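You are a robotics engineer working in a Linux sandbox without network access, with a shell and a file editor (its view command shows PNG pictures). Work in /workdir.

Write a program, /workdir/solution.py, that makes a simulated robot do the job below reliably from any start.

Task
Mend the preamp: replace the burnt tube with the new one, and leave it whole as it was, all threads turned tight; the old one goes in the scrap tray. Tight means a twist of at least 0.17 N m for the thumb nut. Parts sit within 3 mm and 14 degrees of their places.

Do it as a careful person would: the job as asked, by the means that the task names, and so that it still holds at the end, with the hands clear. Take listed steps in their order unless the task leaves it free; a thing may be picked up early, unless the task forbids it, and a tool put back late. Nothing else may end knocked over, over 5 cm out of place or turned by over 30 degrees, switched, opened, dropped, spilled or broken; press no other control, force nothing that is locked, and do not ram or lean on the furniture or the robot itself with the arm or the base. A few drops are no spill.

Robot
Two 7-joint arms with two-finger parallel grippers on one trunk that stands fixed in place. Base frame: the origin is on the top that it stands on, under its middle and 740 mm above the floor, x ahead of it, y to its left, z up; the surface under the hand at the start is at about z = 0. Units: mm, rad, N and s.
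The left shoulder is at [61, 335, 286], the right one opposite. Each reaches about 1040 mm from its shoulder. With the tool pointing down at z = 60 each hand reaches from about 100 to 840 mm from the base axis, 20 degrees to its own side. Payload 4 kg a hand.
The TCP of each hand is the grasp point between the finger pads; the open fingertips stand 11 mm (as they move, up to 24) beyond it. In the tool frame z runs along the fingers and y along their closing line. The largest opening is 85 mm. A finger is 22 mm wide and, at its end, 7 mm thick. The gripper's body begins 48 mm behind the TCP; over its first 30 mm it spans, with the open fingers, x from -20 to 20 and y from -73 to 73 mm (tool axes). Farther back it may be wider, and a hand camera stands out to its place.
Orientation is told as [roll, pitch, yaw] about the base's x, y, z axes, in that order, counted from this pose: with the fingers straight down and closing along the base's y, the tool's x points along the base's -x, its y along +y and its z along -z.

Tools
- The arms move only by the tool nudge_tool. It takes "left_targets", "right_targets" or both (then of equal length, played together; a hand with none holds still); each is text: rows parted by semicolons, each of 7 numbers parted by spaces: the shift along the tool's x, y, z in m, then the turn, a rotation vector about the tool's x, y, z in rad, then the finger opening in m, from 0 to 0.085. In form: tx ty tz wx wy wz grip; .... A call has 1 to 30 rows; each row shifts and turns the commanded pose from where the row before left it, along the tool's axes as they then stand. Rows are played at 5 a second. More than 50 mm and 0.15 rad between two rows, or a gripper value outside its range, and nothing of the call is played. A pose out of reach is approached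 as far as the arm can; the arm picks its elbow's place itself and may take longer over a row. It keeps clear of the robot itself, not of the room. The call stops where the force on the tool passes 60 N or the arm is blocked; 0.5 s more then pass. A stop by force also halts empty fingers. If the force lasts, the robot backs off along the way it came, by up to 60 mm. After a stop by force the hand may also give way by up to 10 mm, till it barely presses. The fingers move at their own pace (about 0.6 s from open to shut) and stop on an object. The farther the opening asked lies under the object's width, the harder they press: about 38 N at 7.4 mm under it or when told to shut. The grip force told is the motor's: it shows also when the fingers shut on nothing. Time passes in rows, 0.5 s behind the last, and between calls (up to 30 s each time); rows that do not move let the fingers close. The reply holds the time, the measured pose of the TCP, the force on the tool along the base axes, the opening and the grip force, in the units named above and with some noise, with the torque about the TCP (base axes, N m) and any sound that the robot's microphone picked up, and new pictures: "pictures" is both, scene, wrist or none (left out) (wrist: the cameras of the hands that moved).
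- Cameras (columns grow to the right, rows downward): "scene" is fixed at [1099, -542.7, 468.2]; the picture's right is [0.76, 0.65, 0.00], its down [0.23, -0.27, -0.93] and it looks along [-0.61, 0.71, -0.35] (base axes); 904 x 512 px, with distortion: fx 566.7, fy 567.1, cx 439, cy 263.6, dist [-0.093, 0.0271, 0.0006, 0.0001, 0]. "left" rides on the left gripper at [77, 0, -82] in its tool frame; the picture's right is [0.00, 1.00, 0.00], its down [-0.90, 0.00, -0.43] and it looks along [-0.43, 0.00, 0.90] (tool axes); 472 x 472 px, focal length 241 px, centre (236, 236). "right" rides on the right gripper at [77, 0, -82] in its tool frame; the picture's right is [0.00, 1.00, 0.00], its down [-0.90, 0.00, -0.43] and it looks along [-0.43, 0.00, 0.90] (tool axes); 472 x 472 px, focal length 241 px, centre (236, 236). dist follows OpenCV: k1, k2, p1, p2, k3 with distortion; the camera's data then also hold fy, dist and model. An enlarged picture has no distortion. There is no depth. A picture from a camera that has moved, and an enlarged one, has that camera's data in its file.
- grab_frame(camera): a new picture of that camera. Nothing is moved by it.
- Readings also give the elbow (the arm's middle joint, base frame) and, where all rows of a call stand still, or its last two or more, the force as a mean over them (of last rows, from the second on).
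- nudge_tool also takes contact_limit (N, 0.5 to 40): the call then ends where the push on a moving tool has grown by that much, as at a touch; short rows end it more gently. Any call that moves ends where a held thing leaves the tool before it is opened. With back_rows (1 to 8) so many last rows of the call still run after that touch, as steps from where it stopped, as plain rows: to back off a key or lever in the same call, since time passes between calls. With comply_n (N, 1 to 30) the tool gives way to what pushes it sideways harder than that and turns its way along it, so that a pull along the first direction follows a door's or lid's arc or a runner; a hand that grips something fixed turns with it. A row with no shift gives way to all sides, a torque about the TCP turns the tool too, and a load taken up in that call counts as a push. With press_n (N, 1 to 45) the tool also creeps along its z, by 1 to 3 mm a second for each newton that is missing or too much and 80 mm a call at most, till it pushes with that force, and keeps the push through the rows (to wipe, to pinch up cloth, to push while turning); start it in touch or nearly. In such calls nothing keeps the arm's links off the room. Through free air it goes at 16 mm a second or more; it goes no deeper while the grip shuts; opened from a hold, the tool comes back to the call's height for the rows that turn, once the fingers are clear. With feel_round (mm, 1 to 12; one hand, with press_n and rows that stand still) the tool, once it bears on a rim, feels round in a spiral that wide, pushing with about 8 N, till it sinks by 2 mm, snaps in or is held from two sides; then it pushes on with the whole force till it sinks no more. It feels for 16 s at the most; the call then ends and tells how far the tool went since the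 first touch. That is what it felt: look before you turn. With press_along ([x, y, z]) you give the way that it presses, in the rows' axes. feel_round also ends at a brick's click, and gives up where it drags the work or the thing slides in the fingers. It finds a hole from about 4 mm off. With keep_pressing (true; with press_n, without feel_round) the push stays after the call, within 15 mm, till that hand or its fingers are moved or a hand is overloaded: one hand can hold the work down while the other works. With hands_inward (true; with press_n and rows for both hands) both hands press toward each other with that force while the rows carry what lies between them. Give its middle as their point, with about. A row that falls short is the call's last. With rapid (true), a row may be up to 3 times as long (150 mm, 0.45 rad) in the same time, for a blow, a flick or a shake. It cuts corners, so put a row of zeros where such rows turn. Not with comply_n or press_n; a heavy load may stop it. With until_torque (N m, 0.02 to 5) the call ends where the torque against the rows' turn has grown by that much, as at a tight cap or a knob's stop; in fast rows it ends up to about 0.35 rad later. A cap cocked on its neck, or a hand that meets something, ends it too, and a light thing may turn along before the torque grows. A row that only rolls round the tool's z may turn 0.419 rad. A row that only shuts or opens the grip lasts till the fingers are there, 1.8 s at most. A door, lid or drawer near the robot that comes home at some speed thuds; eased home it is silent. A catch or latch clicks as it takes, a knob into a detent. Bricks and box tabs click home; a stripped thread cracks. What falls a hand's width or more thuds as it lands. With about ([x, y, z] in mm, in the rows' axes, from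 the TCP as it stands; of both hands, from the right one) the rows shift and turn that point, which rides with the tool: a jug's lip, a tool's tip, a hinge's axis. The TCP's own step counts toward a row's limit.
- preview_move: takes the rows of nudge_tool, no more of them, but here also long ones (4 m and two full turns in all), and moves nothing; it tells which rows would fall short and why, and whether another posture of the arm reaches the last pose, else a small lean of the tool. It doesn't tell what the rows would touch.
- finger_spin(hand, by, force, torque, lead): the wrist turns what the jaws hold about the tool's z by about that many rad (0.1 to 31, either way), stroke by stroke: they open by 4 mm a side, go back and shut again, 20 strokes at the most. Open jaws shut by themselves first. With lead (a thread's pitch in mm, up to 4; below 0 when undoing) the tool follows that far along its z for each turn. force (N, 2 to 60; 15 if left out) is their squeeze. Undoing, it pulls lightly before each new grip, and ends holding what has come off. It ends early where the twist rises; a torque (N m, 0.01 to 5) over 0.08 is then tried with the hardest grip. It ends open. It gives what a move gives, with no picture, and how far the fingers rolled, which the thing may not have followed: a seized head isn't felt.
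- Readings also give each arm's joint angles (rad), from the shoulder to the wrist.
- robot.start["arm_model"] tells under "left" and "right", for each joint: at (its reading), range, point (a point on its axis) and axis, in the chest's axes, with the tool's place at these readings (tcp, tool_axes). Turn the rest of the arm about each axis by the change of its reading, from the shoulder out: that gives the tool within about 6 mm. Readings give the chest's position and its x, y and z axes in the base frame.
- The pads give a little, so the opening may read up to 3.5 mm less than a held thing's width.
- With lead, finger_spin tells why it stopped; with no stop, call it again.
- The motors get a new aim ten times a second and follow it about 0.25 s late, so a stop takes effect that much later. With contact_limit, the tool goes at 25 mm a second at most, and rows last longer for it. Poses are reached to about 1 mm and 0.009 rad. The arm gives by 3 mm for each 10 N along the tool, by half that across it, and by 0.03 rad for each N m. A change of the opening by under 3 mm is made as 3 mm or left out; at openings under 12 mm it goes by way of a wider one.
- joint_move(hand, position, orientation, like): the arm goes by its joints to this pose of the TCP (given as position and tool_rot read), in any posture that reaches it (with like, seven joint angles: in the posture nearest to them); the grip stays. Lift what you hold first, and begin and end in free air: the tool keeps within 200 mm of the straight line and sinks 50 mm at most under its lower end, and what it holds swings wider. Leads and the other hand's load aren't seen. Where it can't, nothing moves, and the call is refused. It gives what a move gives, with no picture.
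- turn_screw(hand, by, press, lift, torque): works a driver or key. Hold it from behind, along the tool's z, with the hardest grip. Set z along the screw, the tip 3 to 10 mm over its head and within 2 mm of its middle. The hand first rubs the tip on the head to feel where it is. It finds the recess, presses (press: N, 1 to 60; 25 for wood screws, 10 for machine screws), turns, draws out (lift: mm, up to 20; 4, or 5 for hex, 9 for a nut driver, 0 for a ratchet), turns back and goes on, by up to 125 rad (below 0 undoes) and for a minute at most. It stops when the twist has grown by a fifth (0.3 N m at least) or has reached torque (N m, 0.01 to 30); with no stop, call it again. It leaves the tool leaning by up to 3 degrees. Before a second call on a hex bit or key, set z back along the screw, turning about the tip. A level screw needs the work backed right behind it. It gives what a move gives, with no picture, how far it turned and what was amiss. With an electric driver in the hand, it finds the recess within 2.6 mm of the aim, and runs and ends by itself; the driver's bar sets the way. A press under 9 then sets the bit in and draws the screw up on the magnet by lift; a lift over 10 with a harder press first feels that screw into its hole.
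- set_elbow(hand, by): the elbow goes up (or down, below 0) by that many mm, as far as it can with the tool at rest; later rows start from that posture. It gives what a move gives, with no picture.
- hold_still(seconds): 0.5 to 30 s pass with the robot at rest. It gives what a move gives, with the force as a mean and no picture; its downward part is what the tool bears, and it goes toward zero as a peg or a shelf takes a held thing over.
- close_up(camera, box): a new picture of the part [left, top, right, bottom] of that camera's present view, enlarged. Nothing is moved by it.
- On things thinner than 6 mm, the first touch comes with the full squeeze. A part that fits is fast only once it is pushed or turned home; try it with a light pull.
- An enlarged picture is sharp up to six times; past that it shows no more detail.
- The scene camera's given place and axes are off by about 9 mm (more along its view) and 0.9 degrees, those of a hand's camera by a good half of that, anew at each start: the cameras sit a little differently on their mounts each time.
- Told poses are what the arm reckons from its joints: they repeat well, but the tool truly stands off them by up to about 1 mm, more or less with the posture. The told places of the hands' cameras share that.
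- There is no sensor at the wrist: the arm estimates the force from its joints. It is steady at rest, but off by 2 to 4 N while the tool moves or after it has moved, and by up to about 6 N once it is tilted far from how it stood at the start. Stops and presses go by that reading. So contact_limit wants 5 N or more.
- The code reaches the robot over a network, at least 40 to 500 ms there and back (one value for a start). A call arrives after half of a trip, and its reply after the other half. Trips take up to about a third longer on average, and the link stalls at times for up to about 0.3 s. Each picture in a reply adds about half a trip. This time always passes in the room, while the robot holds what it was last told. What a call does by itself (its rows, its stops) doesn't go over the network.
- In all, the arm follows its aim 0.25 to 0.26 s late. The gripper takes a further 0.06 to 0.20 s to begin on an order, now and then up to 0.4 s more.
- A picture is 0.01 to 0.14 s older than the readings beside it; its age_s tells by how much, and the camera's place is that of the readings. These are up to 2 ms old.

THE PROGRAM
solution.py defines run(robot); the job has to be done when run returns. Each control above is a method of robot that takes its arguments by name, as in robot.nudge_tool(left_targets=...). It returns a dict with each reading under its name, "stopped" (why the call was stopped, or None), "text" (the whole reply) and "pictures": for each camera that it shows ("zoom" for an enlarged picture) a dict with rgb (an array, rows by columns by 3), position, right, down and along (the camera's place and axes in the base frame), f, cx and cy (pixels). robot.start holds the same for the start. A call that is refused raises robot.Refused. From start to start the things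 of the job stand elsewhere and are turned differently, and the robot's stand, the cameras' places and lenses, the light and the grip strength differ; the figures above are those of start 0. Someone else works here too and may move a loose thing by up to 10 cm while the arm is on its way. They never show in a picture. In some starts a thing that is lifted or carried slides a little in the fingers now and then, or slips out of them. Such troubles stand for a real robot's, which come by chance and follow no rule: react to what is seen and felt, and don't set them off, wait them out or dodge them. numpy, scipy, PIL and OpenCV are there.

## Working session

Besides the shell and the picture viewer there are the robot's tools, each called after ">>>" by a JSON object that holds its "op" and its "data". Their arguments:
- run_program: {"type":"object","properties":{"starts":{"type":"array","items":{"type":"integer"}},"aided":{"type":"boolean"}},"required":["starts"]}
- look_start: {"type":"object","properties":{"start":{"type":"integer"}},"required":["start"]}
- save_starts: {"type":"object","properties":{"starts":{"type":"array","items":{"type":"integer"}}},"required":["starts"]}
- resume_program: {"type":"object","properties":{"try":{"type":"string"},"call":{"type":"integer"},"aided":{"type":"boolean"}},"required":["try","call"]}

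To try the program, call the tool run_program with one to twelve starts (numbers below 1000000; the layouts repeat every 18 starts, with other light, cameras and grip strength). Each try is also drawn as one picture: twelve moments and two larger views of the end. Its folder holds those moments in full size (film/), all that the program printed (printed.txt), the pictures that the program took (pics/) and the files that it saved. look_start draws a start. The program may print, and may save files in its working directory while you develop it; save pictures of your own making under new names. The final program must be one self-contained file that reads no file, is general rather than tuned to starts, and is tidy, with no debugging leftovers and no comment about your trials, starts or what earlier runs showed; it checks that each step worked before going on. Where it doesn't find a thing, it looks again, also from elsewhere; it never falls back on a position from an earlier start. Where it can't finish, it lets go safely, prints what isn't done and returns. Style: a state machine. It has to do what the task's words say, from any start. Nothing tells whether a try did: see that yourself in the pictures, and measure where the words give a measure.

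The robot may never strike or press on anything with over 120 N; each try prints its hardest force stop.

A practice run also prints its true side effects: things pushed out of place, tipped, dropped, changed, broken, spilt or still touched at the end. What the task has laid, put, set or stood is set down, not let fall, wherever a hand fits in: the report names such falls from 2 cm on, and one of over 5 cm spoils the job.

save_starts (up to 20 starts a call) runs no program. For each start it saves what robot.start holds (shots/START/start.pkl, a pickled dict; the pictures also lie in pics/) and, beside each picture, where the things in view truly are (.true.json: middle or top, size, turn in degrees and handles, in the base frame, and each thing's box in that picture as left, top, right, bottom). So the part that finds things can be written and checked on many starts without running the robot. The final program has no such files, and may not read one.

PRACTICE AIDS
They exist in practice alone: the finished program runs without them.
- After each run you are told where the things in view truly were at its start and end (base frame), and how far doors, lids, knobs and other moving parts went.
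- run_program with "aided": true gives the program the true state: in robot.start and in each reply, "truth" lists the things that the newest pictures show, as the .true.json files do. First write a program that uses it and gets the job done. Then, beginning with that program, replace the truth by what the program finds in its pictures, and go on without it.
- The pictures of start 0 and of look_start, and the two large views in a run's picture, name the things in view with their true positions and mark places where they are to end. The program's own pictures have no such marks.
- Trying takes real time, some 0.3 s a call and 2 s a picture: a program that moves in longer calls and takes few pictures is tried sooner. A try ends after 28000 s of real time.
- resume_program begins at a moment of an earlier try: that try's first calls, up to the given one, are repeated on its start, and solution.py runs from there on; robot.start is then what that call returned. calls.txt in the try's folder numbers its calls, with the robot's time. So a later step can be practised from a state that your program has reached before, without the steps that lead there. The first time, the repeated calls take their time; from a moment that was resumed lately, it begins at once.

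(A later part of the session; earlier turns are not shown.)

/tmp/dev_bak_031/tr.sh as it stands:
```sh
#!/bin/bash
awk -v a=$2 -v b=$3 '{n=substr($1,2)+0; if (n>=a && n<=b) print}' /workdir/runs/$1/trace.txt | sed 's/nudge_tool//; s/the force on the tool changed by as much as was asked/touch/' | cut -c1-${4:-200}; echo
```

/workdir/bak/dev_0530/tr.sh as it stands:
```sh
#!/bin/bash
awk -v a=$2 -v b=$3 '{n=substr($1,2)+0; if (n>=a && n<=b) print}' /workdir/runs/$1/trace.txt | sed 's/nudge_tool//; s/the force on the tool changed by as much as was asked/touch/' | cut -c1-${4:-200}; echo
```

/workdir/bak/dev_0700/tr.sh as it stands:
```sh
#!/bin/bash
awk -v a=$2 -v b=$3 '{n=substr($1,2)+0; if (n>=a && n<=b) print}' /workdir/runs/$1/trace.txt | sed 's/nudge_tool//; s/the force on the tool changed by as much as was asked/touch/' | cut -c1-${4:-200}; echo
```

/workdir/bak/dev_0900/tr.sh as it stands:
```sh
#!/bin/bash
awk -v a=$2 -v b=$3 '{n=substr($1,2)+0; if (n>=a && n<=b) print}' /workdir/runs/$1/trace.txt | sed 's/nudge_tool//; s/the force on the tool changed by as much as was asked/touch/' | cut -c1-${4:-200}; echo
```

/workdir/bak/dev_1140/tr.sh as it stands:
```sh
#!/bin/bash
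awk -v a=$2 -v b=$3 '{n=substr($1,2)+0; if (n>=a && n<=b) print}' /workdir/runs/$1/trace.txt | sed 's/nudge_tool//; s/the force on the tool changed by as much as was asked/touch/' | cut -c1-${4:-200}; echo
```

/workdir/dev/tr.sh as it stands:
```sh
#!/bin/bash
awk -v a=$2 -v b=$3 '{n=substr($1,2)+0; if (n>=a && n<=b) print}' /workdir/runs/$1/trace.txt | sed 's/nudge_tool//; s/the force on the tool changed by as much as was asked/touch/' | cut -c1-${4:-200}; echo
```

```bash
cd /workdir/dev && ./tr.sh 092_start213 266 335 200 | head -90
```

```text
c266 t911.8  right 2 {} p [537.4 119.5  90.2] yaw 1.57 tilt 0.00 off [-1.6  0.4  2.7] 0.004 F [-1.8 -0.8  3.3] Mz 0.04 o 24.8 g 41.7 j [ 0.65  1.04 -0.3   0.88  0.28  1.25  0.68] | 
c267 t913.3  right 2 {} p [537.3 118.6  96.6] yaw 1.57 tilt 0.01 off [-1.7 -0.5 -0.9] 0.006 F [-0.5 -0.4 -1.8] Mz 0.13 o 24.8 g 41.9 j [ 0.65  1.04 -0.3   0.87  0.28  1.26  0.68] | 
c268 t914.7  right 2 {} p [539.6 119.2  98.3] yaw 1.57 tilt 0.00 off [0.6 0.1 0.8] 0.003 F [-1.3 -1.3 -0.8] Mz 0.07 o 24.8 g 42.0 j [ 0.64  1.04 -0.3   0.86  0.27  1.27  0.69] | 
c269 t916.9  right 6 {} p [505.7 105.4 137.7] yaw 1.57 tilt 0.00 off [ 0.5 -0.2  0.7] 0.003 F [2.4 0.7 0. ] Mz 0.07 o 24.8 g 41.8 j [ 0.64  0.92 -0.32  1.01  0.26  1.25  0.65] | 
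c272 t920.2  right 4 {} p [504.3 103.9 110.9] yaw 1.57 tilt 0.05 off [ 0.1 -0.   0.3] 0.003 F [ 1.9 -1.2  1. ] Mz 0.17 o 24.8 g 42.4 j [ 0.67  0.96 -0.29  1.    0.29  1.25  0.62] | 
c273 t922.2  right 12 {'contact_limit': 7.0} p [504.7 104.1 110.2] yaw 1.57 tilt 0.05 off [ 0.5  0.2 16.6] 0.003 F [ 1.2 -0.8  2.1] Mz 0.14 o 24.8 g 41.9 j [ 0.67  0.96 -0.29  1.    0.29  1.25  0.62] 
c274 t923.7  right 2 {} p [504.4 103.7 114.6] yaw 1.57 tilt 0.05 off [-0.3 -0.4  0.4] 0.000 F [ 2.3 -0.9 -0.7] Mz 0.13 o 24.8 g 41.6 j [ 0.67  0.96 -0.29  0.99  0.28  1.26  0.63] | 
c275 t925.2  right 2 {} p [504.1 104.8 110.9] yaw 1.57 tilt 0.05 off [-0.1 -0.5  0.3] 0.003 F [ 1.6 -0.4 -0.7] Mz 0.22 o 24.8 g 42.1 j [ 0.67  0.96 -0.29  0.99  0.29  1.25  0.62] | 
c276 t926.5  right 2 {} p [504.1 104.8 110.6] yaw 1.57 tilt 0.05 off [-0.2 -1.  -0. ] 0.003 F [ 1.8 -0.5 -0.6] Mz 0.23 o 24.8 g 42.4 j [ 0.67  0.96 -0.29  1.    0.29  1.25  0.62] | 
c277 t928.0  right 2 {} p [504.7 105.7 110.2] yaw 1.57 tilt 0.05 off [ 0.3 -0.6 -0.4] 0.003 F [ 1.6 -1.  -0.5] Mz 0.20 o 24.8 g 41.7 j [ 0.68  0.96 -0.29  0.99  0.29  1.26  0.62] | 
c278 t929.4  right 2 {} p [503.4 105.7 110.6] yaw 1.57 tilt 0.05 off [-0.5 -0.2 -0. ] 0.003 F [ 1.8 -1.   0.1] Mz 0.16 o 24.8 g 42.1 j [ 0.68  0.96 -0.29  1.    0.29  1.25  0.62] | 
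c279 t930.8  right 2 {} p [504.3 104.9 110.2] yaw 1.57 tilt 0.05 off [-0.4 -0.6 -0.4] 0.003 F [ 1.8 -0.6  0.2] Mz 0.23 o 24.8 g 42.3 j [ 0.67  0.96 -0.29  1.    0.29  1.25  0.62] | 
c280 t933.3  right 12 {'contact_limit': 7.0} p [503.7 105.9 102.3] yaw 1.57 tilt 0.05 off [-1.   0.4  8.7] 0.003 F [1.2 0.8 2.3] Mz 0.19 o 24.8 g 42.2 j [ 0.67  0.97 -0.29  1.    0.29  1.24  0.62] | 
c281 t934.6  right 2 {} p [504.5 105.7 106.5] yaw 1.57 tilt 0.05 off [ 0.8 -0.2  0.2] 0.000 F [1.7 0.6 0.5] Mz 0.19 o 24.8 g 41.4 j [ 0.67  0.97 -0.29  1.    0.29  1.25  0.62] | 
c282 t936.0  right 2 {} p [505.5 101.6 110.5] yaw 1.57 tilt 0.06 off [ 1.3 -0.9 -0.1] 0.006 F [0.7 0.5 1.3] Mz 0.09 o 24.8 g 42.1 j [ 0.67  0.96 -0.29  0.99  0.28  1.27  0.63] | 
c283 t937.4  right 2 {} p [504.3 102.7 110.5] yaw 1.57 tilt 0.06 off [ 1.4 -0.7 -0. ] 0.007 F [0.9 0.5 1.1] Mz 0.07 o 24.8 g 42.1 j [ 0.67  0.96 -0.29  0.99  0.28  1.26  0.63] | 
c284 t939.4  right 12 {'contact_limit': 7.0} p [504.6 102.8 110.3] yaw 1.57 tilt 0.06 off [ 1.7 -0.6 16.7] 0.007 F [ 0.3 -0.8  3. ] Mz 0.10 o 24.8 g 42.2 j [ 0.67  0.97 -0.29  0.99  0.28  1.27  0.63] 
c285 t940.8  right 2 {} p [504.  103.2 114.1] yaw 1.57 tilt 0.06 off [-0.6  0.4 -0.2] 0.002 F [ 0.7 -0.7  0. ] Mz 0.05 o 24.8 g 42.5 j [ 0.67  0.96 -0.29  0.99  0.28  1.27  0.63] | 
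c286 t942.3  right 2 {} p [502.3 104.8 110.2] yaw 1.57 tilt 0.05 off [-0.7  0.2 -0.4] 0.003 F [ 0.4 -1.4  0.3] Mz 0.08 o 24.8 g 41.7 j [ 0.67  0.96 -0.29  1.    0.28  1.25  0.62] | 
c287 t943.6  right 2 {} p [502.3 104.7 110.1] yaw 1.57 tilt 0.05 off [-1.4  0.3 -0.5] 0.003 F [ 0.3 -1.5  0.4] Mz 0.09 o 24.8 g 41.4 j [ 0.67  0.96 -0.29  1.    0.28  1.25  0.62] | 
c288 t945.1  right 2 {} p [503.2 104.  110.1] yaw 1.57 tilt 0.05 off [-1.2 -0.3 -0.5] 0.003 F [ 0.1 -0.8  0.9] Mz 0.07 o 24.8 g 41.3 j [ 0.67  0.96 -0.29  1.    0.28  1.25  0.62] | 
c289 t946.6  right 2 {} p [503.7 104.8 109.8] yaw 1.57 tilt 0.05 off [-0.5 -0.1 -0.8] 0.003 F [-0.1 -1.   0.7] Mz 0.05 o 24.8 g 41.3 j [ 0.67  0.96 -0.29  1.    0.28  1.25  0.62] | 
c290 t948.0  right 2 {} p [502.6 104.7 110.1] yaw 1.57 tilt 0.05 off [-0.9 -0.  -0.5] 0.003 F [ 0.5 -0.4  0.5] Mz 0.02 o 24.8 g 41.4 j [ 0.67  0.96 -0.29  1.    0.28  1.25  0.62] | 
c291 t950.4  right 12 {'contact_limit': 7.0} p [503.8 105.7 102.4] yaw 1.57 tilt 0.05 off [0.3 1.  8.8] 0.006 F [1.6 2.7 1.6] Mz 0.13 o 24.8 g 41.9 j [ 0.67  0.97 -0.29  1.01  0.29  1.23  0.62] | 
c292 t951.8  right 2 {} p [503.5 105.2 106.1] yaw 1.57 tilt 0.05 off [-0.3 -0.5 -0.3] 0.002 F [ 1.4  2.9 -0.9] Mz 0.12 o 24.8 g 42.0 j [ 0.67  0.96 -0.29  1.01  0.29  1.24  0.62] | 
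c293 t953.1  right 2 {} p [504.1 101.5 110.7] yaw 1.57 tilt 0.06 off [-1.3 -1.7  0.1] 0.005 F [ 0.   0.5 -0.5] Mz 0.03 o 24.8 g 41.7 j [ 0.67  0.96 -0.29  1.    0.28  1.26  0.63] | 
c294 t954.5  right 2 {} p [506.  103.6 110.4] yaw 1.57 tilt 0.05 off [ 0.6  0.4 -0.2] 0.003 F [-0.1 -0.2  0.1] Mz 0.11 o 24.8 g 42.0 j [ 0.67  0.97 -0.29  0.98  0.28  1.26  0.63] | 
c295 t956.0  right 2 {} p [505.9 103.7 110.4] yaw 1.57 tilt 0.05 off [ 1.1  0.9 -0.2] 0.003 F [-0.3  0.   0. ] Mz 0.10 o 24.8 g 41.8 j [ 0.67  0.97 -0.29  0.98  0.28  1.26  0.63] | 
c296 t957.4  right 2 {} p [504.3 103.5 110.3] yaw 1.57 tilt 0.05 off [-0.   1.2 -0.3] 0.003 F [ 0.2 -0.3  0.4] Mz 0.11 o 24.8 g 42.3 j [ 0.67  0.96 -0.29  0.99  0.28  1.26  0.63] | 
c297 t958.8  right 2 {} p [505.7 102.4 110.5] yaw 1.57 tilt 0.05 off [ 0.3  0.4 -0.2] 0.003 F [0.2 0.2 0.2] Mz 0.09 o 24.8 g 42.4 j [ 0.67  0.96 -0.29  0.99  0.28  1.26  0.63] | 
c298 t960.1  right 2 {} p [505.9 103.9 110.5] yaw 1.57 tilt 0.05 off [ 0.8  1.1 -0.1] 0.003 F [0.2 0.2 0.2] Mz 0.14 o 24.8 g 41.5 j [ 0.67  0.97 -0.29  0.98  0.28  1.26  0.63] | 
c299 t962.3  right 12 {'contact_limit': 7.0} p [505.8 104.  110.3] yaw 1.57 tilt 0.05 off [ 0.7  1.2 16.7] 0.002 F [0.1 0.  1.4] Mz 0.15 o 24.8 g 41.2 j [ 0.67  0.96 -0.29  0.99  0.28  1.26  0.63] | 
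c300 t963.7  right 2 {} p [505.2 103.3 113.4] yaw 1.57 tilt 0.05 off [-0.6 -0.7 -0.9] 0.000 F [ 0.7  0.4 -0.6] Mz 0.18 o 24.8 g 41.9 j [ 0.67  0.96 -0.29  0.99  0.28  1.26  0.63] | 
c301 t965.1  right 2 {} p [502.7 102.9 110.7] yaw 1.56 tilt 0.05 off [-0.3 -0.3  0.2] 0.007 F [0.  0.3 0.2] Mz 0.18 o 24.8 g 41.9 j [ 0.67  0.96 -0.29  1.01  0.28  1.25  0.62] | 
c302 t966.5  right 2 {} p [502.6 102.9 110.6] yaw 1.56 tilt 0.05 off [-0.7 -0.6  0.1] 0.007 F [0.1 0.3 0.2] Mz 0.17 o 24.8 g 41.3 j [ 0.67  0.96 -0.29  1.01  0.28  1.25  0.62] | 
c303 t967.9  right 2 {} p [503.3 103.3 110.6] yaw 1.56 tilt 0.05 off [-0.4 -0.5  0.1] 0.007 F [-0.7 -0.2  0.3] Mz 0.23 o 24.8 g 41.7 j [ 0.67  0.96 -0.29  1.    0.28  1.25  0.62] | 
c304 t969.8  right 12 {'contact_limit': 7.0} p [503.2 103.9 109.7] yaw 1.56 tilt 0.05 off [-0.5  0.1 16.1] 0.008 F [-0.5  1.1  0.7] Mz 0.28 o 24.8 g 42.0 j [ 0.67  0.96 -0.29  1.    0.28  1.25  0.62] 
c305 t971.2  right 2 {} p [503.6 103.  114.4] yaw 1.56 tilt 0.05 off [ 0.4 -0.9  0.7] 0.003 F [ 0.4 -0.8 -0.9] Mz 0.20 o 24.8 g 41.8 j [ 0.67  0.95 -0.29  1.    0.28  1.26  0.62] | 
c306 t972.7  right 2 {} p [505.6 104.2 110.9] yaw 1.57 tilt 0.05 off [ 0.2 -0.4  0.3] 0.003 F [-0.4 -1.4 -0.1] Mz 0.10 o 24.8 g 42.3 j [ 0.67  0.96 -0.29  0.99  0.28  1.26  0.63] | 
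c307 t974.1  right 2 {} p [505.5 104.1 110.8] yaw 1.57 tilt 0.05 off [ 0.3 -0.9  0.3] 0.003 F [-0.1 -1.6 -0.2] Mz 0.11 o 24.8 g 41.3 j [ 0.67  0.96 -0.29  0.99  0.28  1.26  0.63] | 
c308 t975.7  right 2 {} p [504.9 104.7 110.7] yaw 1.57 tilt 0.05 off [-0.2 -0.8  0.2] 0.003 F [-0.2 -2.1 -0.1] Mz 0.10 o 24.8 g 41.9 j [ 0.67  0.96 -0.29  0.99  0.28  1.26  0.63] | 
c309 t977.1  right 2 {} p [505.8 104.9 110.4] yaw 1.57 tilt 0.05 off [ 0.2 -0.5 -0.1] 0.002 F [-0.1 -1.9  0.4] Mz 0.07 o 24.8 g 41.6 j [ 0.67  0.97 -0.29  0.99  0.28  1.26  0.63] | 
c310 t978.5  right 2 {} p [505.1 104.3 110.8] yaw 1.57 tilt 0.05 off [-0.1 -0.8  0.3] 0.004 F [ 1.1 -1.3  0.6] Mz 0.10 o 24.8 g 41.5 j [ 0.67  0.96 -0.29  0.99  0.28  1.26  0.63] | 
c311 t980.7  right 12 {'contact_limit': 7.0} p [504.5 105.5 107.9] yaw 1.57 tilt 0.05 off [-0.7  0.4 14.3] 0.004 F [-1.3  0.3 -0.5] Mz 0.05 o 24.8 g 41.8 j [ 0.67  0.97 -0.29  0.99  0.28  1.25  0.63] 
c312 t982.1  right 2 {} p [505.6 104.3 112.4] yaw 1.57 tilt 0.05 off [ 1.1 -1.2  0.5] 0.004 F [ 1.1 -0.9  0.9] Mz 0.08 o 24.8 g 41.7 j [ 0.67  0.96 -0.29  0.99  0.28  1.26  0.63] | 
c313 t983.9  right 4 {} p [505.2 104.5 137.7] yaw 1.57 tilt 0.06 off [ 0.6 -1.1  0.8] 0.006 F [ 1.2 -1.2 -1.6] Mz 0.10 o 24.8 g 41.7 j [ 0.68  0.94 -0.29  0.94  0.28  1.33  0.64] | 
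c314 t986.2  right 6 {} p [539.5 119.6 107.9] yaw 1.57 tilt 0.01 off [ 0.7 -0.9  0.4] 0.007 F [ 0.7 -0.8 -0.5] Mz 0.12 o 24.8 g 42.2 j [ 0.65  1.03 -0.29  0.84  0.27  1.29  0.69] | 
c316 t988.3  right 2 {} p [540.3 120.1  99.5] yaw 1.58 tilt 0.09 off [ 1.1 -0.8  0.4] 0.007 F [ 2.1 -0.3 -1.7] Mz 0.10 o 24.8 g 41.6 j [ 0.7   1.11 -0.26  0.71  0.3   1.42  0.69] | 
c317 t989.7  right 2 {} p [539.6 120.9  99.7] yaw 1.58 tilt 0.09 off [ 1.6 -0.8  0.5] 0.006 F [ 2.3 -0.4 -1.6] Mz 0.09 o 24.8 g 41.6 j [ 0.71  1.1  -0.26  0.71  0.3   1.42  0.69] | 
c318 t992.4  right 10 {'contact_limit': 7.0} p [539.3 120.8  93.4] yaw 1.58 tilt 0.09 off [ 1.3 -0.9  8.3] 0.006 F [ 2.4 -0.4  1.7] Mz 0.04 o 24.8 g 42.4 j [ 0.71  1.11 -0.26  0.72  0.3   1.41  0.68] 
c319 t994.0  right 2 {} p [539.3 120.8  93.1] yaw 1.58 tilt 0.09 off [ 0.   0.  -0.3] 0.000 F [2.7 0.  0.3] Mz 0.03 o 32.5 g 0.1 j [ 0.71  1.11 -0.26  0.72  0.3   1.41  0.68] | 
c320 t995.8  right 4 {} p [538.7 120.7 123.8] yaw 1.58 tilt 0.09 off [-0.6 -0.1  0.4] 0.001 F [ 2.5  0.4 -0.2] Mz 0.00 o 32.5 g 0.0 j [ 0.71  1.08 -0.26  0.68  0.29  1.47  0.69] | 
c321 t997.8  right 4 {} p [538.6 120.  111.6] yaw 1.57 tilt 0.00 off [-0.4 -0.3 -0.9] 0.004 F [-0.4 -0.2  1.4] Mz 0.11 o 40.5 g 0.1 j [ 0.65  1.03 -0.29  0.84  0.26  1.3   0.69] | 
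c323 t999.9  right 2 {} p [538.8 118.4 112.8] yaw 1.57 tilt 0.00 off [-0.5  0.   0.3] 0.004 F [ 0.5 -0.9  1.2] Mz 0.11 o 32.5 g 0.1 j [ 0.65  1.03 -0.3   0.84  0.26  1.3   0.69] | 
c324 t1002.3  right 7 {'contact_limit': 9.0} p [539.3 118.7  89.1] yaw 1.57 tilt 0.00 off [-0.   0.3  1.6] 0.004 F [ 0.  -0.9  4.3] Mz 0.09 o 32.5 g 0.8 j [ 0.65  1.05 -0.29  0.87  0.27  1.25  0.69] |
c325 t1004.1  right 2 {} p [538.9 119.1  88.6] yaw 1.57 tilt 0.00 off [-0.4  0.7  1.1] 0.004 F [-0.7 -0.8  4.7] Mz 0.12 o 24.8 g 41.5 j [ 0.65  1.05 -0.29  0.87  0.27  1.25  0.69] | 
c326 t1005.5  right 2 {} p [538.5 118.4  96.9] yaw 1.57 tilt 0.00 off [-0.8  0.  -0.6] 0.005 F [ 0.3 -0.5 -0.6] Mz -0.02 o 24.8 g 42.0 j [ 0.65  1.04 -0.29  0.86  0.26  1.27  0.69] | 
c327 t1007.8  right 6 {} p [503.4 104.5 137. ] yaw 1.57 tilt 0.00 off [-0.4  0.1 -0. ] 0.004 F [-0.4  0.2  0.3] Mz -0.01 o 24.8 g 41.8 j [ 0.64  0.91 -0.3   1.02  0.25  1.24  0.65] | 
c330 t1011.3  right 4 {} p [503.8 105.6 108.5] yaw 1.57 tilt 0.01 off [ 0.1 -0.2 -0.2] 0.005 F [ 1.1 -0.8 -0.5] Mz 0.03 o 24.8 g 42.3 j [ 0.65  0.94 -0.3   1.04  0.26  1.2   0.64] | 
c331 t1014.7  right 12 {'contact_limit': 7.0} p [504.  105.3  97.8] yaw 1.57 tilt 0.01 off [ 0.3 -0.6  6.1] 0.003 F [ 1.1 -1.   0.9] Mz 0.07 o 24.8 g 41.6 j [ 0.65  0.96 -0.29  1.05  0.26  1.18  0.64]
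c332 t1016.2  right 2 {} p [504.  105.3  97.7] yaw 1.57 tilt 0.01 off [ 0.   0.  -0.1] 0.000 F [ 0.7 -0.9  0.6] Mz 0.08 o 32.5 g 0.0 j [ 0.65  0.96 -0.29  1.05  0.26  1.18  0.64] | 
c333 t1017.7  right 2 {} p [503.3 106.4 121.5] yaw 1.57 tilt 0.01 off [-0.7  1.1 -0.3] 0.000 F [0.3 0.2 0.4] Mz 0.16 o 32.5 g 0.0 j [ 0.65  0.93 -0.3   1.03  0.26  1.23  0.65] | 
c334 t1019.5  right 4 {} p [503.2 104.6 120.3] yaw 1.57 tilt 0.00 off [-0.3  0.2 -0.7] 0.006 F [ 0.6  1.4 -0.1] Mz 0.09 o 36.5 g 0.1 j [ 0.65  0.92 -0.3   1.05  0.26  1.2   0.65] | 
```

```bash
cd /workdir/dev && sed -n 88,116p /workdir/runs/092_start213/log.txt; ls /workdir/runs/092_start213/ | grep -i "f06[0-9]\|f07[0-9]"
```

```text
   c256 left [504.5 -83.4  89.6] [-3.   1.3  1.1] 37.2  the twist at the wrist rose to the torque asked for
   c258 left [503.9 -82.4  89.8] [-1.6  0.5  0. ] 37.2  the twist at the wrist rose to the torque asked for
c259 t892 take_nut left thumb nut
   fit061 v048 take_nut:left_thumb_nut 0.96 [-0.7 -1.2  0. ] [0. 0. 0.] 
c268 t915 start_nut right
   fit062 v049 see_preamp:preamp 0.98 [-0.36 -1.19  0.46]
   fit063 v050 see_load:left_thumb_nut 0.93 [ 1.5 -0.3  1. ] [-0.   2.9 -0. ] 
   fit064 v050 start_nut:stud 0.82 [-0.27  0.  ]
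   c273 right [504.7 104.1 110.2] [ 1.2 -0.8  2.1] 24.8  stopped in row 5 (right hand): touch
   c280 right [503.7 105.9 102.3] [1.2 0.8 2.3] 24.8  stopped in row 7 (right hand): touch
   c284 right [504.6 102.8 110.3] [ 0.3 -0.8  3. ] 24.8  stopped in row 5 (right hand): touch
   c291 right [503.8 105.7 102.4] [1.6 2.7 1.6] 24.8  stopped in row 7 (right hand): touch
   c299 right [505.8 104.  110.3] [0.1 0.  1.4] 24.8  stopped in row 6 (right hand): touch
   c304 right [503.2 103.9 109.7] [-0.5  1.1  0.7] 24.8  stopped in row 4 (right hand): touch
   c311 right [504.5 105.5 107.9] [-1.3  0.3 -0.5] 24.8  stopped in row 6 (right hand): touch
   !! c313 the left thumb nut does not go down into its place
c313 t984 put_away right
   fit065 v051 see_load:left_thumb_nut 0.95 [-0.2  0.   0.5] [-0.  2.  0.] 
   c318 right [539.3 120.8  93.4] [ 2.4 -0.4  1.7] 24.8  stopped in row 9 (right hand): touch
c320 t996 take_nut left thumb nut
   fit066 v052 take_nut:left_thumb_nut 0.99 [ 0.3 -2.   0. ] [0. 0. 0.] 
c326 t1006 start_nut right
   fit067 v053 see_preamp:preamp 1.00 [0.23 0.07 0.1 ]
   fit068 v054 see_load:left_thumb_nut 0.98 [-1.  -0.2 -0.3] [ 0.   0.4 -0. ] 
   fit069 v054 start_nut:stud 0.95 [-0.46 -0.14]
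   c331 right [504.  105.3  97.8] [ 1.1 -1.   0.9] 24.8  stopped in row 12 (right hand): touch
c332 t1016 screw_nut left thumb nut
   fit070 v055 see_preamp:preamp 0.98 [ 0.1  -0.2  -0.11]
   fit071 v056 see_nut_on_stud 0.84 [-0.24 -0.16  0.22 -0.36  0.72 86.52]
f060_see_nut_on_stud-right_thumb_nut.jpg
f061_take_nut-left_thumb_nut.jpg
f062_see_preamp-preamp.jpg
f063_see_load-left_thumb_nut.jpg
f064_start_nut-stud.jpg
f065_see_load-left_thumb_nut.jpg
f066_take_nut-left_thumb_nut.jpg
f067_see_preamp-preamp.jpg
f068_see_load-left_thumb_nut.jpg
f069_start_nut-stud.jpg
f070_see_preamp-preamp.jpg
f071_see_nut_on_stud.jpg
f072_see_nut_on_stud-left_thumb_nut.jpg
f073_see_nut_on_stud.jpg
f074_see_nut_on_stud-left_thumb_nut.jpg
f075_see_nut_on_stud.jpg
f076_see_nut_on_stud-left_thumb_nut.jpg
```

>>> {"op": "run_program", "data": {"starts": [214,215,216,217,218,219,220,221,222,223,224,225]}}

```text
start 214: the program ran to its end; ended at 978 s after 320 calls; force stops 0; side effects: none; picture: runs/093_start214/film.png
truly, at the start (base frame, mm): tube cage middle [555.0, 10.0, 106.0], turned 90.0 degrees; tube middle [555.0, -15.0, 96.0], turned 90.0 degrees; tube middle [473.0, -225.0, 24.0], turned 49.0 degrees; thumb nut middle [555.0, -84.0, 73.0], turned 90.0 degrees; thumb nut middle [555.0, 104.0, 73.0], turned 90.0 degrees; burnt tube middle [555.0, 35.0, 96.0], turned 90.0 degrees; scrap tray top [552.0, 202.0, 13.0], turned -87.0 degrees; preamp leaflet middle [250.0, 20.0, 133.0], turned 90.0 degrees; tube preamp middle [527.0, 10.0, 61.0], turned 90.0 degrees; scrap tray middle [552.0, 202.0, 20.0], turned -87.0 degrees; brown work board middle [560.0, 20.0, 13.0], turned 90.0 degrees
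truly, at the end (base frame, mm): tube cage middle [556.0, 11.0, 106.0], turned 90.0 degrees; tube middle [556.0, -15.0, 96.0], turned 90.0 degrees; tube middle [556.0, 35.0, 96.0], turned 92.0 degrees; thumb nut middle [556.0, -84.0, 73.0], turned -134.0 degrees; thumb nut middle [556.0, 104.0, 73.0], turned 14.0 degrees; burnt tube middle [551.0, 202.0, 28.0], turned -74.0 degrees; scrap tray top [552.0, 202.0, 13.0], turned -87.0 degrees; teal band shirt middle [351.0, 581.0, 35.0], its own corners (two of the hem, then the upper outer ends) [[291.0, 557.0, 1.0], [341.0, 604.0, 1.0], [457.0, 571.0, 1.0], [375.0, 542.0, 1.0]], the middle of its top edge [367.0, 560.0, 77.0], 17% lying open; scrap tray middle [552.0, 202.0, 20.0], turned -87.0 degrees
The preamp is mended.

start 215: the program ran to its end; ended at 1140 s after 334 calls; force stops 0; side effects: none; picture: runs/093_start215/film.png
truly, at the start (base frame, mm): tube cage middle [456.0, 46.0, 106.0], turned 135.0 degrees; tube middle [474.0, 28.0, 96.0], turned 135.0 degrees; tube middle [686.0, -161.0, 15.0], turned -46.0 degrees; thumb nut middle [523.0, -21.0, 73.0], turned 135.0 degrees; thumb nut middle [390.0, 112.0, 73.0], turned 135.0 degrees; burnt tube middle [438.0, 64.0, 96.0], turned 135.0 degrees; scrap tray top [308.0, 202.0, 13.0], turned 135.0 degrees; preamp leaflet middle [234.0, -162.0, 133.0], turned 135.0 degrees; tube preamp middle [436.0, 26.0, 61.0], turned 135.0 degrees; scrap tray middle [308.0, 202.0, 20.0], turned 135.0 degrees; brown work board middle [453.0, 57.0, 13.0], turned 135.0 degrees
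truly, at the end (base frame, mm): tube cage middle [457.0, 46.0, 106.0], turned 135.0 degrees; tube middle [473.0, 29.0, 96.0], turned 135.0 degrees; tube middle [438.0, 64.0, 96.0], turned 136.0 degrees; thumb nut middle [522.0, -20.0, 73.0], turned 32.0 degrees; thumb nut middle [389.0, 113.0, 73.0], turned -153.0 degrees; burnt tube middle [306.0, 202.0, 28.0], turned -42.0 degrees; scrap tray top [307.0, 202.0, 13.0], turned 135.0 degrees
The preamp is mended.

start 216: the program ran to its end; ended at 1005 s after 323 calls; force stops 0; side effects: none; picture: runs/093_start216/film.png
truly, at the start (base frame, mm): tube cage middle [555.0, 10.0, 106.0], turned 90.0 degrees; tube middle [555.0, -15.0, 96.0], turned 90.0 degrees; tube middle [584.0, -240.0, 24.0], turned -90.0 degrees; thumb nut middle [555.0, -84.0, 73.0], turned 90.0 degrees; thumb nut middle [555.0, 104.0, 73.0], turned 90.0 degrees; burnt tube middle [555.0, 35.0, 96.0], turned 90.0 degrees; scrap tray top [560.0, 225.0, 13.0], turned 90.0 degrees; preamp leaflet middle [250.0, 20.0, 133.0], turned 90.0 degrees; tube preamp middle [527.0, 10.0, 61.0], turned 90.0 degrees; brown work board middle [560.0, 20.0, 13.0], turned 90.0 degrees
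truly, at the end (base frame, mm): tube cage middle [555.0, 11.0, 106.0], turned 90.0 degrees; tube middle [555.0, -14.0, 96.0], turned 90.0 degrees; tube middle [555.0, 36.0, 96.0], turned 92.0 degrees; thumb nut middle [555.0, -83.0, 73.0], turned 0.0 degrees; thumb nut middle [555.0, 105.0, 73.0], turned -64.0 degrees; burnt tube middle [564.0, 227.0, 28.0], turned -92.0 degrees; scrap tray top [560.0, 225.0, 13.0], turned 90.0 degrees; teal band shirt middle [351.0, 581.0, 35.0], its own corners (two of the hem, then the upper outer ends) [[291.0, 557.0, 1.0], [341.0, 604.0, 1.0], [457.0, 571.0, 1.0], [375.0, 542.0, 1.0]], the middle of its top edge [367.0, 560.0, 77.0], 17% lying open; scrap tray middle [560.0, 225.0, 20.0], turned 90.0 degrees
The preamp is mended.

start 217: the program ran to its end; ended at 957 s after 305 calls; force stops 0; side effects: none; picture: runs/093_start217/film.png
truly, at the start (base frame, mm): tube cage middle [555.0, 60.0, 106.0], turned 90.0 degrees; tube middle [555.0, 35.0, 96.0], turned 90.0 degrees; tube middle [599.0, -233.0, 19.0], turned -156.0 degrees; thumb nut middle [555.0, -34.0, 73.0], turned 90.0 degrees; thumb nut middle [555.0, 154.0, 73.0], turned 90.0 degrees; burnt tube middle [555.0, 85.0, 96.0], turned 90.0 degrees; scrap tray top [560.0, 275.0, 13.0], turned 90.0 degrees; preamp leaflet middle [250.0, 70.0, 133.0], turned 90.0 degrees; tube preamp middle [527.0, 60.0, 61.0], turned 90.0 degrees; scrap tray middle [560.0, 275.0, 20.0], turned 90.0 degrees; brown work board middle [560.0, 70.0, 13.0], turned 90.0 degrees
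truly, at the end (base frame, mm): tube cage middle [556.0, 61.0, 106.0], turned 90.0 degrees; tube middle [555.0, 35.0, 96.0], turned 90.0 degrees; tube middle [555.0, 85.0, 96.0], turned 89.0 degrees; thumb nut middle [555.0, -34.0, 73.0], turned 0.0 degrees; thumb nut middle [555.0, 154.0, 73.0], turned -49.0 degrees; burnt tube middle [561.0, 277.0, 28.0], turned -92.0 degrees; scrap tray top [560.0, 275.0, 13.0], turned 90.0 degrees; teal band shirt middle [351.0, 631.0, 35.0], its own corners (two of the hem, then the upper outer ends) [[291.0, 607.0, 1.0], [342.0, 654.0, 1.0], [457.0, 620.0, 1.0], [376.0, 592.0, 1.0]], the middle of its top edge [367.0, 610.0, 77.0], 17% lying open; scrap tray middle [560.0, 275.0, 20.0], turned 90.0 degrees
The preamp is mended.

start 218: the program ran to its end; ended at 1018 s after 328 calls; force stops 0; side effects: none; picture: runs/093_start218/film.png
truly, at the start (base frame, mm): tube cage middle [555.0, 10.0, 106.0], turned 90.0 degrees; tube middle [555.0, -15.0, 96.0], turned 90.0 degrees; tube middle [522.0, -169.0, 24.0], turned -12.0 degrees; thumb nut middle [555.0, -84.0, 73.0], turned 90.0 degrees; thumb nut middle [555.0, 104.0, 73.0], turned 90.0 degrees; burnt tube middle [555.0, 35.0, 96.0], turned 90.0 degrees; scrap tray top [560.0, 225.0, 13.0], turned 90.0 degrees; preamp leaflet middle [250.0, 20.0, 133.0], turned 90.0 degrees; tube preamp middle [527.0, 10.0, 61.0], turned 90.0 degrees; scrap tray middle [560.0, 225.0, 20.0], turned 90.0 degrees
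truly, at the end (base frame, mm): tube cage middle [555.0, 10.0, 106.0], turned 90.0 degrees; tube middle [555.0, -15.0, 96.0], turned 90.0 degrees; tube middle [555.0, 35.0, 96.0], turned 90.0 degrees; thumb nut middle [554.0, -84.0, 73.0], turned -158.0 degrees; thumb nut middle [555.0, 104.0, 73.0], turned 18.0 degrees; burnt tube middle [554.0, 224.0, 28.0], turned -91.0 degrees; scrap tray top [560.0, 225.0, 13.0], turned 90.0 degrees; teal band shirt middle [351.0, 581.0, 35.0], its own corners (two of the hem, then the upper outer ends) [[291.0, 557.0, 1.0], [341.0, 604.0, 1.0], [457.0, 571.0, 1.0], [375.0, 542.0, 1.0]], the middle of its top edge [367.0, 560.0, 77.0], 17% lying open; scrap tray middle [560.0, 225.0, 20.0], turned 90.0 degrees
The preamp is mended.

start 219: the program ran to its end; ended at 1022 s after 326 calls; force stops 0; side effects: none; picture: runs/093_start219/film.png
truly, at the start (base frame, mm): tube cage middle [555.0, 10.0, 106.0], turned 90.0 degrees; tube middle [555.0, -15.0, 96.0], turned 90.0 degrees; tube middle [463.0, -213.0, 24.0], turned -141.0 degrees; thumb nut middle [555.0, -84.0, 73.0], turned 90.0 degrees; thumb nut middle [555.0, 104.0, 73.0], turned 90.0 degrees; burnt tube middle [555.0, 35.0, 96.0], turned 90.0 degrees; scrap tray top [560.0, 225.0, 13.0], turned 90.0 degrees; preamp leaflet middle [250.0, 20.0, 133.0], turned 90.0 degrees; tube preamp middle [527.0, 10.0, 61.0], turned 90.0 degrees
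truly, at the end (base frame, mm): tube cage middle [555.0, 11.0, 106.0], turned 91.0 degrees; tube middle [555.0, -14.0, 96.0], turned 90.0 degrees; tube middle [555.0, 36.0, 96.0], turned 90.0 degrees; thumb nut middle [555.0, -83.0, 73.0], turned 150.0 degrees; thumb nut middle [555.0, 105.0, 73.0], turned -53.0 degrees; burnt tube middle [562.0, 228.0, 28.0], turned -92.0 degrees; scrap tray top [560.0, 225.0, 13.0], turned 90.0 degrees; teal band shirt middle [351.0, 581.0, 35.0], its own corners (two of the hem, then the upper outer ends) [[291.0, 557.0, 1.0], [341.0, 604.0, 1.0], [457.0, 571.0, 1.0], [375.0, 542.0, 1.0]], the middle of its top edge [367.0, 560.0, 77.0], 17% lying open; scrap tray middle [560.0, 225.0, 20.0], turned 90.0 degrees
The preamp is mended.

start 220: the program ran to its end; ended at 1046 s after 312 calls; force stops 0; side effects: none; picture: runs/093_start220/film.png
truly, at the start (base frame, mm): tube cage middle [555.0, -40.0, 106.0], turned 90.0 degrees; tube middle [555.0, -65.0, 96.0], turned 90.0 degrees; tube middle [507.0, -346.0, 15.0], turned -96.0 degrees; thumb nut middle [555.0, -134.0, 73.0], turned 90.0 degrees; thumb nut middle [555.0, 54.0, 73.0], turned 90.0 degrees; burnt tube middle [555.0, -15.0, 96.0], turned 90.0 degrees; scrap tray top [560.0, 175.0, 13.0], turned 90.0 degrees; scrap tray middle [560.0, 175.0, 20.0], turned 90.0 degrees; preamp leaflet middle [250.0, -30.0, 133.0], turned 90.0 degrees; tube preamp middle [527.0, -40.0, 61.0], turned 90.0 degrees; brown work board middle [560.0, -30.0, 13.0], turned 90.0 degrees
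truly, at the end (base frame, mm): tube cage middle [555.0, -40.0, 106.0], turned 90.0 degrees; tube middle [555.0, -65.0, 96.0], turned 90.0 degrees; tube middle [555.0, -15.0, 96.0], turned 90.0 degrees; thumb nut middle [555.0, -134.0, 73.0], turned -74.0 degrees; thumb nut middle [555.0, 54.0, 73.0], turned -54.0 degrees; burnt tube middle [562.0, 174.0, 28.0], turned -92.0 degrees; scrap tray top [560.0, 175.0, 13.0], turned 90.0 degrees; teal band shirt middle [351.0, 531.0, 35.0], its own corners (two of the hem, then the upper outer ends) [[291.0, 507.0, 1.0], [342.0, 554.0, 1.0], [457.0, 520.0, 1.0], [376.0, 492.0, 1.0]], the middle of its top edge [367.0, 510.0, 77.0], 17% lying open
fit_cage: the cage has left the fingers
The preamp is mended.

start 221: the program ran to its end; ended at 1031 s after 311 calls; force stops 0; side effects: none; picture: runs/093_start221/film.png
truly, at the start (base frame, mm): tube cage middle [456.0, 46.0, 106.0], turned 135.0 degrees; tube middle [474.0, 28.0, 96.0], turned 135.0 degrees; tube middle [731.0, -155.0, 15.0], turned 170.0 degrees; thumb nut middle [523.0, -21.0, 73.0], turned 135.0 degrees; thumb nut middle [390.0, 112.0, 73.0], turned 135.0 degrees; burnt tube middle [438.0, 64.0, 96.0], turned 135.0 degrees; scrap tray top [308.0, 202.0, 13.0], turned 135.0 degrees; tube preamp middle [436.0, 26.0, 61.0], turned 135.0 degrees; preamp leaflet middle [234.0, -162.0, 133.0], turned 135.0 degrees; brown work board middle [453.0, 57.0, 13.0], turned 135.0 degrees; scrap tray middle [308.0, 202.0, 20.0], turned 135.0 degrees
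truly, at the end (base frame, mm): tube cage middle [456.0, 46.0, 106.0], turned 136.0 degrees; tube middle [473.0, 28.0, 96.0], turned 135.0 degrees; tube middle [438.0, 63.0, 96.0], turned 136.0 degrees; thumb nut middle [522.0, -21.0, 73.0], turned -99.0 degrees; thumb nut middle [389.0, 112.0, 73.0], turned 47.0 degrees; burnt tube middle [306.0, 204.0, 28.0], turned -43.0 degrees; scrap tray top [307.0, 201.0, 13.0], turned 135.0 degrees
The preamp is mended.

start 222: the program ran to its end; ended at 1038 s after 314 calls; force stops 0; side effects: none; picture: runs/093_start222/film.png
truly, at the start (base frame, mm): tube cage middle [555.0, 60.0, 106.0], turned 90.0 degrees; tube middle [555.0, 35.0, 96.0], turned 90.0 degrees; tube middle [635.0, -122.0, 24.0], turned -93.0 degrees; thumb nut middle [555.0, -34.0, 73.0], turned 90.0 degrees; thumb nut middle [555.0, 154.0, 73.0], turned 90.0 degrees; burnt tube middle [555.0, 85.0, 96.0], turned 90.0 degrees; scrap tray top [560.0, 275.0, 13.0], turned 90.0 degrees; scrap tray middle [560.0, 275.0, 20.0], turned 90.0 degrees; tube preamp middle [527.0, 60.0, 61.0], turned 90.0 degrees; preamp leaflet middle [250.0, 70.0, 133.0], turned 90.0 degrees; brown work board middle [560.0, 70.0, 13.0], turned 90.0 degrees
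truly, at the end (base frame, mm): tube cage middle [556.0, 60.0, 106.0], turned 90.0 degrees; tube middle [555.0, 35.0, 96.0], turned 90.0 degrees; tube middle [556.0, 85.0, 96.0], turned 92.0 degrees; thumb nut middle [555.0, -34.0, 73.0], turned -70.0 degrees; thumb nut middle [556.0, 154.0, 73.0], turned 18.0 degrees; burnt tube middle [561.0, 275.0, 28.0], turned -93.0 degrees; scrap tray top [560.0, 275.0, 13.0], turned 90.0 degrees; teal band shirt middle [351.0, 631.0, 35.0], its own corners (two of the hem, then the upper outer ends) [[291.0, 607.0, 1.0], [341.0, 654.0, 1.0], [457.0, 621.0, 1.0], [375.0, 592.0, 1.0]], the middle of its top edge [367.0, 610.0, 77.0], 17% lying open; scrap tray middle [560.0, 275.0, 20.0], turned 90.0 degrees
The preamp is mended.

start 223: the program ran to its end; ended at 1066 s after 329 calls; force stops 0; side effects: none; picture: runs/093_start223/film.png
truly, at the start (base frame, mm): tube cage middle [555.0, 110.0, 106.0], turned 90.0 degrees; tube middle [555.0, 85.0, 96.0], turned 90.0 degrees; tube middle [562.0, -293.0, 15.0], turned 96.0 degrees; thumb nut middle [555.0, 16.0, 73.0], turned 90.0 degrees; thumb nut middle [555.0, 204.0, 73.0], turned 90.0 degrees; burnt tube middle [555.0, 135.0, 96.0], turned 90.0 degrees; scrap tray top [560.0, 325.0, 13.0], turned 90.0 degrees; preamp leaflet middle [250.0, 120.0, 133.0], turned 90.0 degrees; tube preamp middle [527.0, 110.0, 61.0], turned 90.0 degrees
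truly, at the end (base frame, mm): tube cage middle [555.0, 110.0, 106.0], turned 90.0 degrees; tube middle [555.0, 85.0, 96.0], turned 90.0 degrees; tube middle [555.0, 135.0, 96.0], turned 88.0 degrees; thumb nut middle [555.0, 16.0, 73.0], turned -72.0 degrees; thumb nut middle [556.0, 204.0, 73.0], turned -53.0 degrees; burnt tube middle [556.0, 326.0, 28.0], turned -77.0 degrees; scrap tray top [560.0, 325.0, 13.0], turned 90.0 degrees; scrap tray middle [560.0, 325.0, 20.0], turned 90.0 degrees; teal band shirt middle [351.0, 681.0, 35.0], its own corners (two of the hem, then the upper outer ends) [[291.0, 657.0, 1.0], [342.0, 704.0, 1.0], [457.0, 670.0, 1.0], [376.0, 642.0, 1.0]], the middle of its top edge [367.0, 660.0, 77.0], 17% lying open
set_down: the new tube has slid in the fingers
The preamp is mended.

start 224: the program ran to its end; ended at 1001 s after 300 calls; force stops 0; side effects: none; picture: runs/093_start224/film.png
truly, at the start (base frame, mm): tube cage middle [505.0, 60.0, 106.0], turned 90.0 degrees; tube middle [505.0, 35.0, 96.0], turned 90.0 degrees; tube middle [442.0, -199.0, 22.0], turned -145.0 degrees; thumb nut middle [505.0, -34.0, 73.0], turned 90.0 degrees; thumb nut middle [505.0, 154.0, 73.0], turned 90.0 degrees; burnt tube middle [505.0, 85.0, 96.0], turned 90.0 degrees; scrap tray top [510.0, 275.0, 13.0], turned 90.0 degrees; scrap tray middle [510.0, 275.0, 20.0], turned 90.0 degrees; preamp leaflet middle [200.0, 69.0, 133.0], turned 90.0 degrees; tube preamp middle [477.0, 60.0, 61.0], turned 90.0 degrees; brown work board middle [510.0, 70.0, 13.0], turned 90.0 degrees
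truly, at the end (base frame, mm): tube cage middle [506.0, 61.0, 106.0], turned 90.0 degrees; tube middle [505.0, 35.0, 96.0], turned 90.0 degrees; tube middle [505.0, 85.0, 96.0], turned 91.0 degrees; thumb nut middle [505.0, -34.0, 73.0], turned 150.0 degrees; thumb nut middle [506.0, 154.0, 73.0], turned 160.0 degrees; burnt tube middle [510.0, 275.0, 28.0], turned -86.0 degrees; scrap tray top [510.0, 275.0, 13.0], turned 90.0 degrees; scrap tray middle [510.0, 275.0, 20.0], turned 90.0 degrees; teal band shirt middle [301.0, 631.0, 35.0], its own corners (two of the hem, then the upper outer ends) [[241.0, 607.0, 1.0], [292.0, 654.0, 1.0], [407.0, 620.0, 1.0], [326.0, 592.0, 1.0]], the middle of its top edge [317.0, 610.0, 77.0], 17% lying open
The preamp is mended.

start 225: the program ran to its end; ended at 1087 s after 309 calls; force stops 0; side effects: none; picture: runs/093_start225/film.png
truly, at the start (base frame, mm): tube cage middle [505.0, 10.0, 106.0], turned 90.0 degrees; tube middle [505.0, -15.0, 96.0], turned 90.0 degrees; tube middle [434.0, -194.0, 24.0], turned -93.0 degrees; thumb nut middle [505.0, -84.0, 73.0], turned 90.0 degrees; thumb nut middle [505.0, 104.0, 73.0], turned 90.0 degrees; burnt tube middle [505.0, 35.0, 96.0], turned 90.0 degrees; scrap tray top [510.0, 225.0, 13.0], turned 90.0 degrees; preamp leaflet middle [200.0, 20.0, 133.0], turned 90.0 degrees; tube preamp middle [477.0, 10.0, 61.0], turned 90.0 degrees; scrap tray middle [510.0, 225.0, 20.0], turned 90.0 degrees
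truly, at the end (base frame, mm): tube cage middle [505.0, 10.0, 106.0], turned 90.0 degrees; tube middle [505.0, -16.0, 96.0], turned 90.0 degrees; tube middle [505.0, 34.0, 96.0], turned 88.0 degrees; thumb nut middle [505.0, -85.0, 73.0], turned -70.0 degrees; thumb nut middle [505.0, 103.0, 73.0], turned -70.0 degrees; burnt tube middle [507.0, 225.0, 28.0], turned -86.0 degrees; scrap tray top [510.0, 225.0, 13.0], turned 90.0 degrees; teal band shirt middle [301.0, 581.0, 35.0], its own corners (two of the hem, then the upper outer ends) [[241.0, 557.0, 1.0], [291.0, 604.0, 1.0], [407.0, 571.0, 1.0], [325.0, 542.0, 1.0]], the middle of its top edge [317.0, 560.0, 77.0], 17% lying open; scrap tray middle [510.0, 225.0, 20.0], turned 90.0 degrees
The preamp is mended.
```

View /workdir/runs/093_start220/film.png

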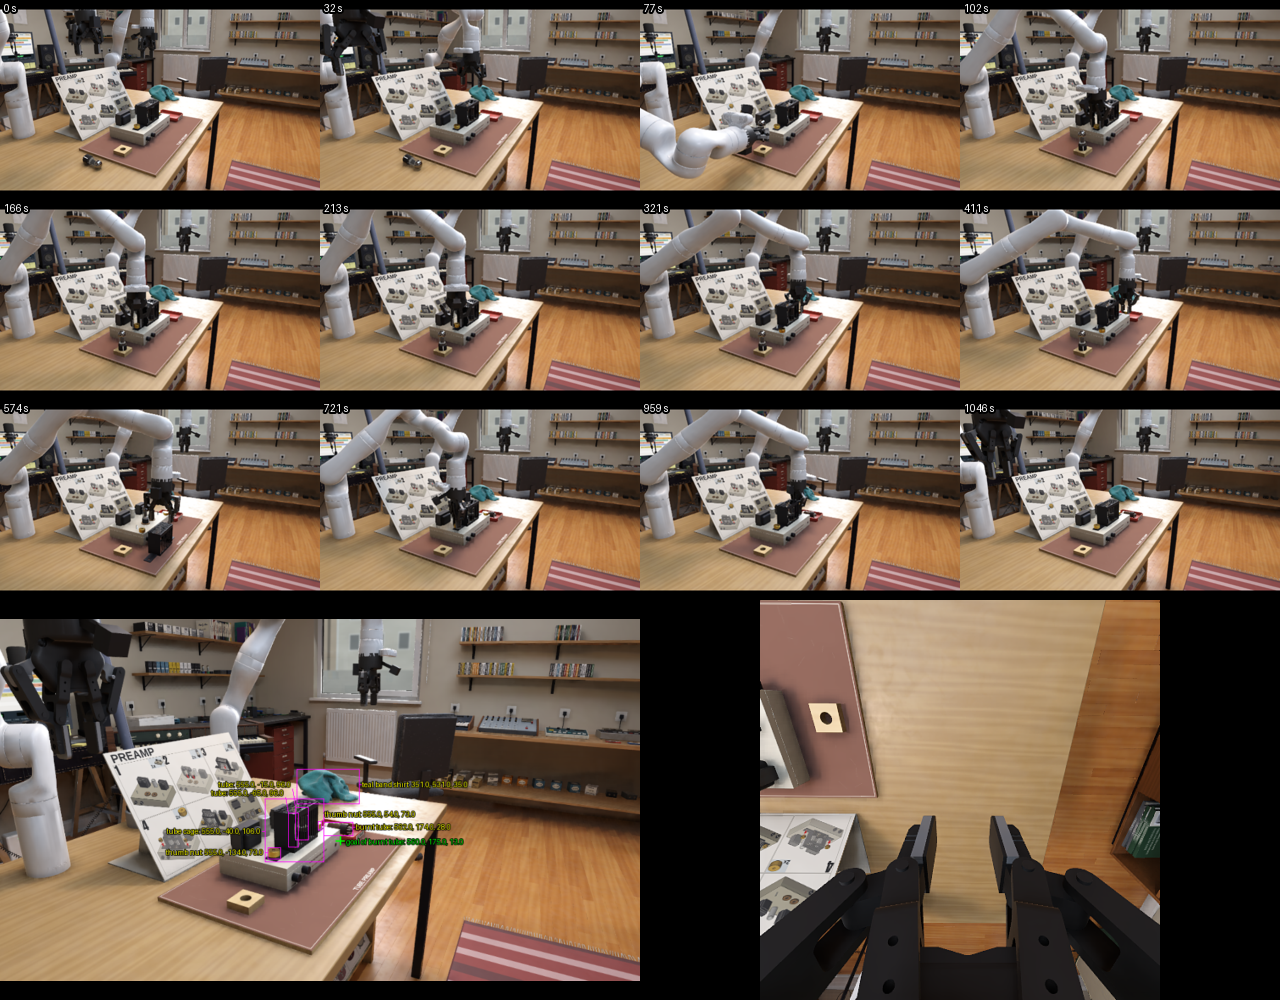

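```bash
cd /workdir/runs/093_start220; ls; cat printed.txt; grep -n "left the\|thud\|heard" calls.txt | head -20; tail -5 calls.txt | cut -c1-250
```

```text
calls.txt
film
film.png
pics
printed.txt
solution.py
fit_cage: the cage has left the fingers
The preamp is mended.
308 1036.6 s finger_spin
309 1038.2 s nudge_tool
310 1043.3 s nudge_tool
311 1044.5 s nudge_tool
312 1046.1 s nudge_tool
```

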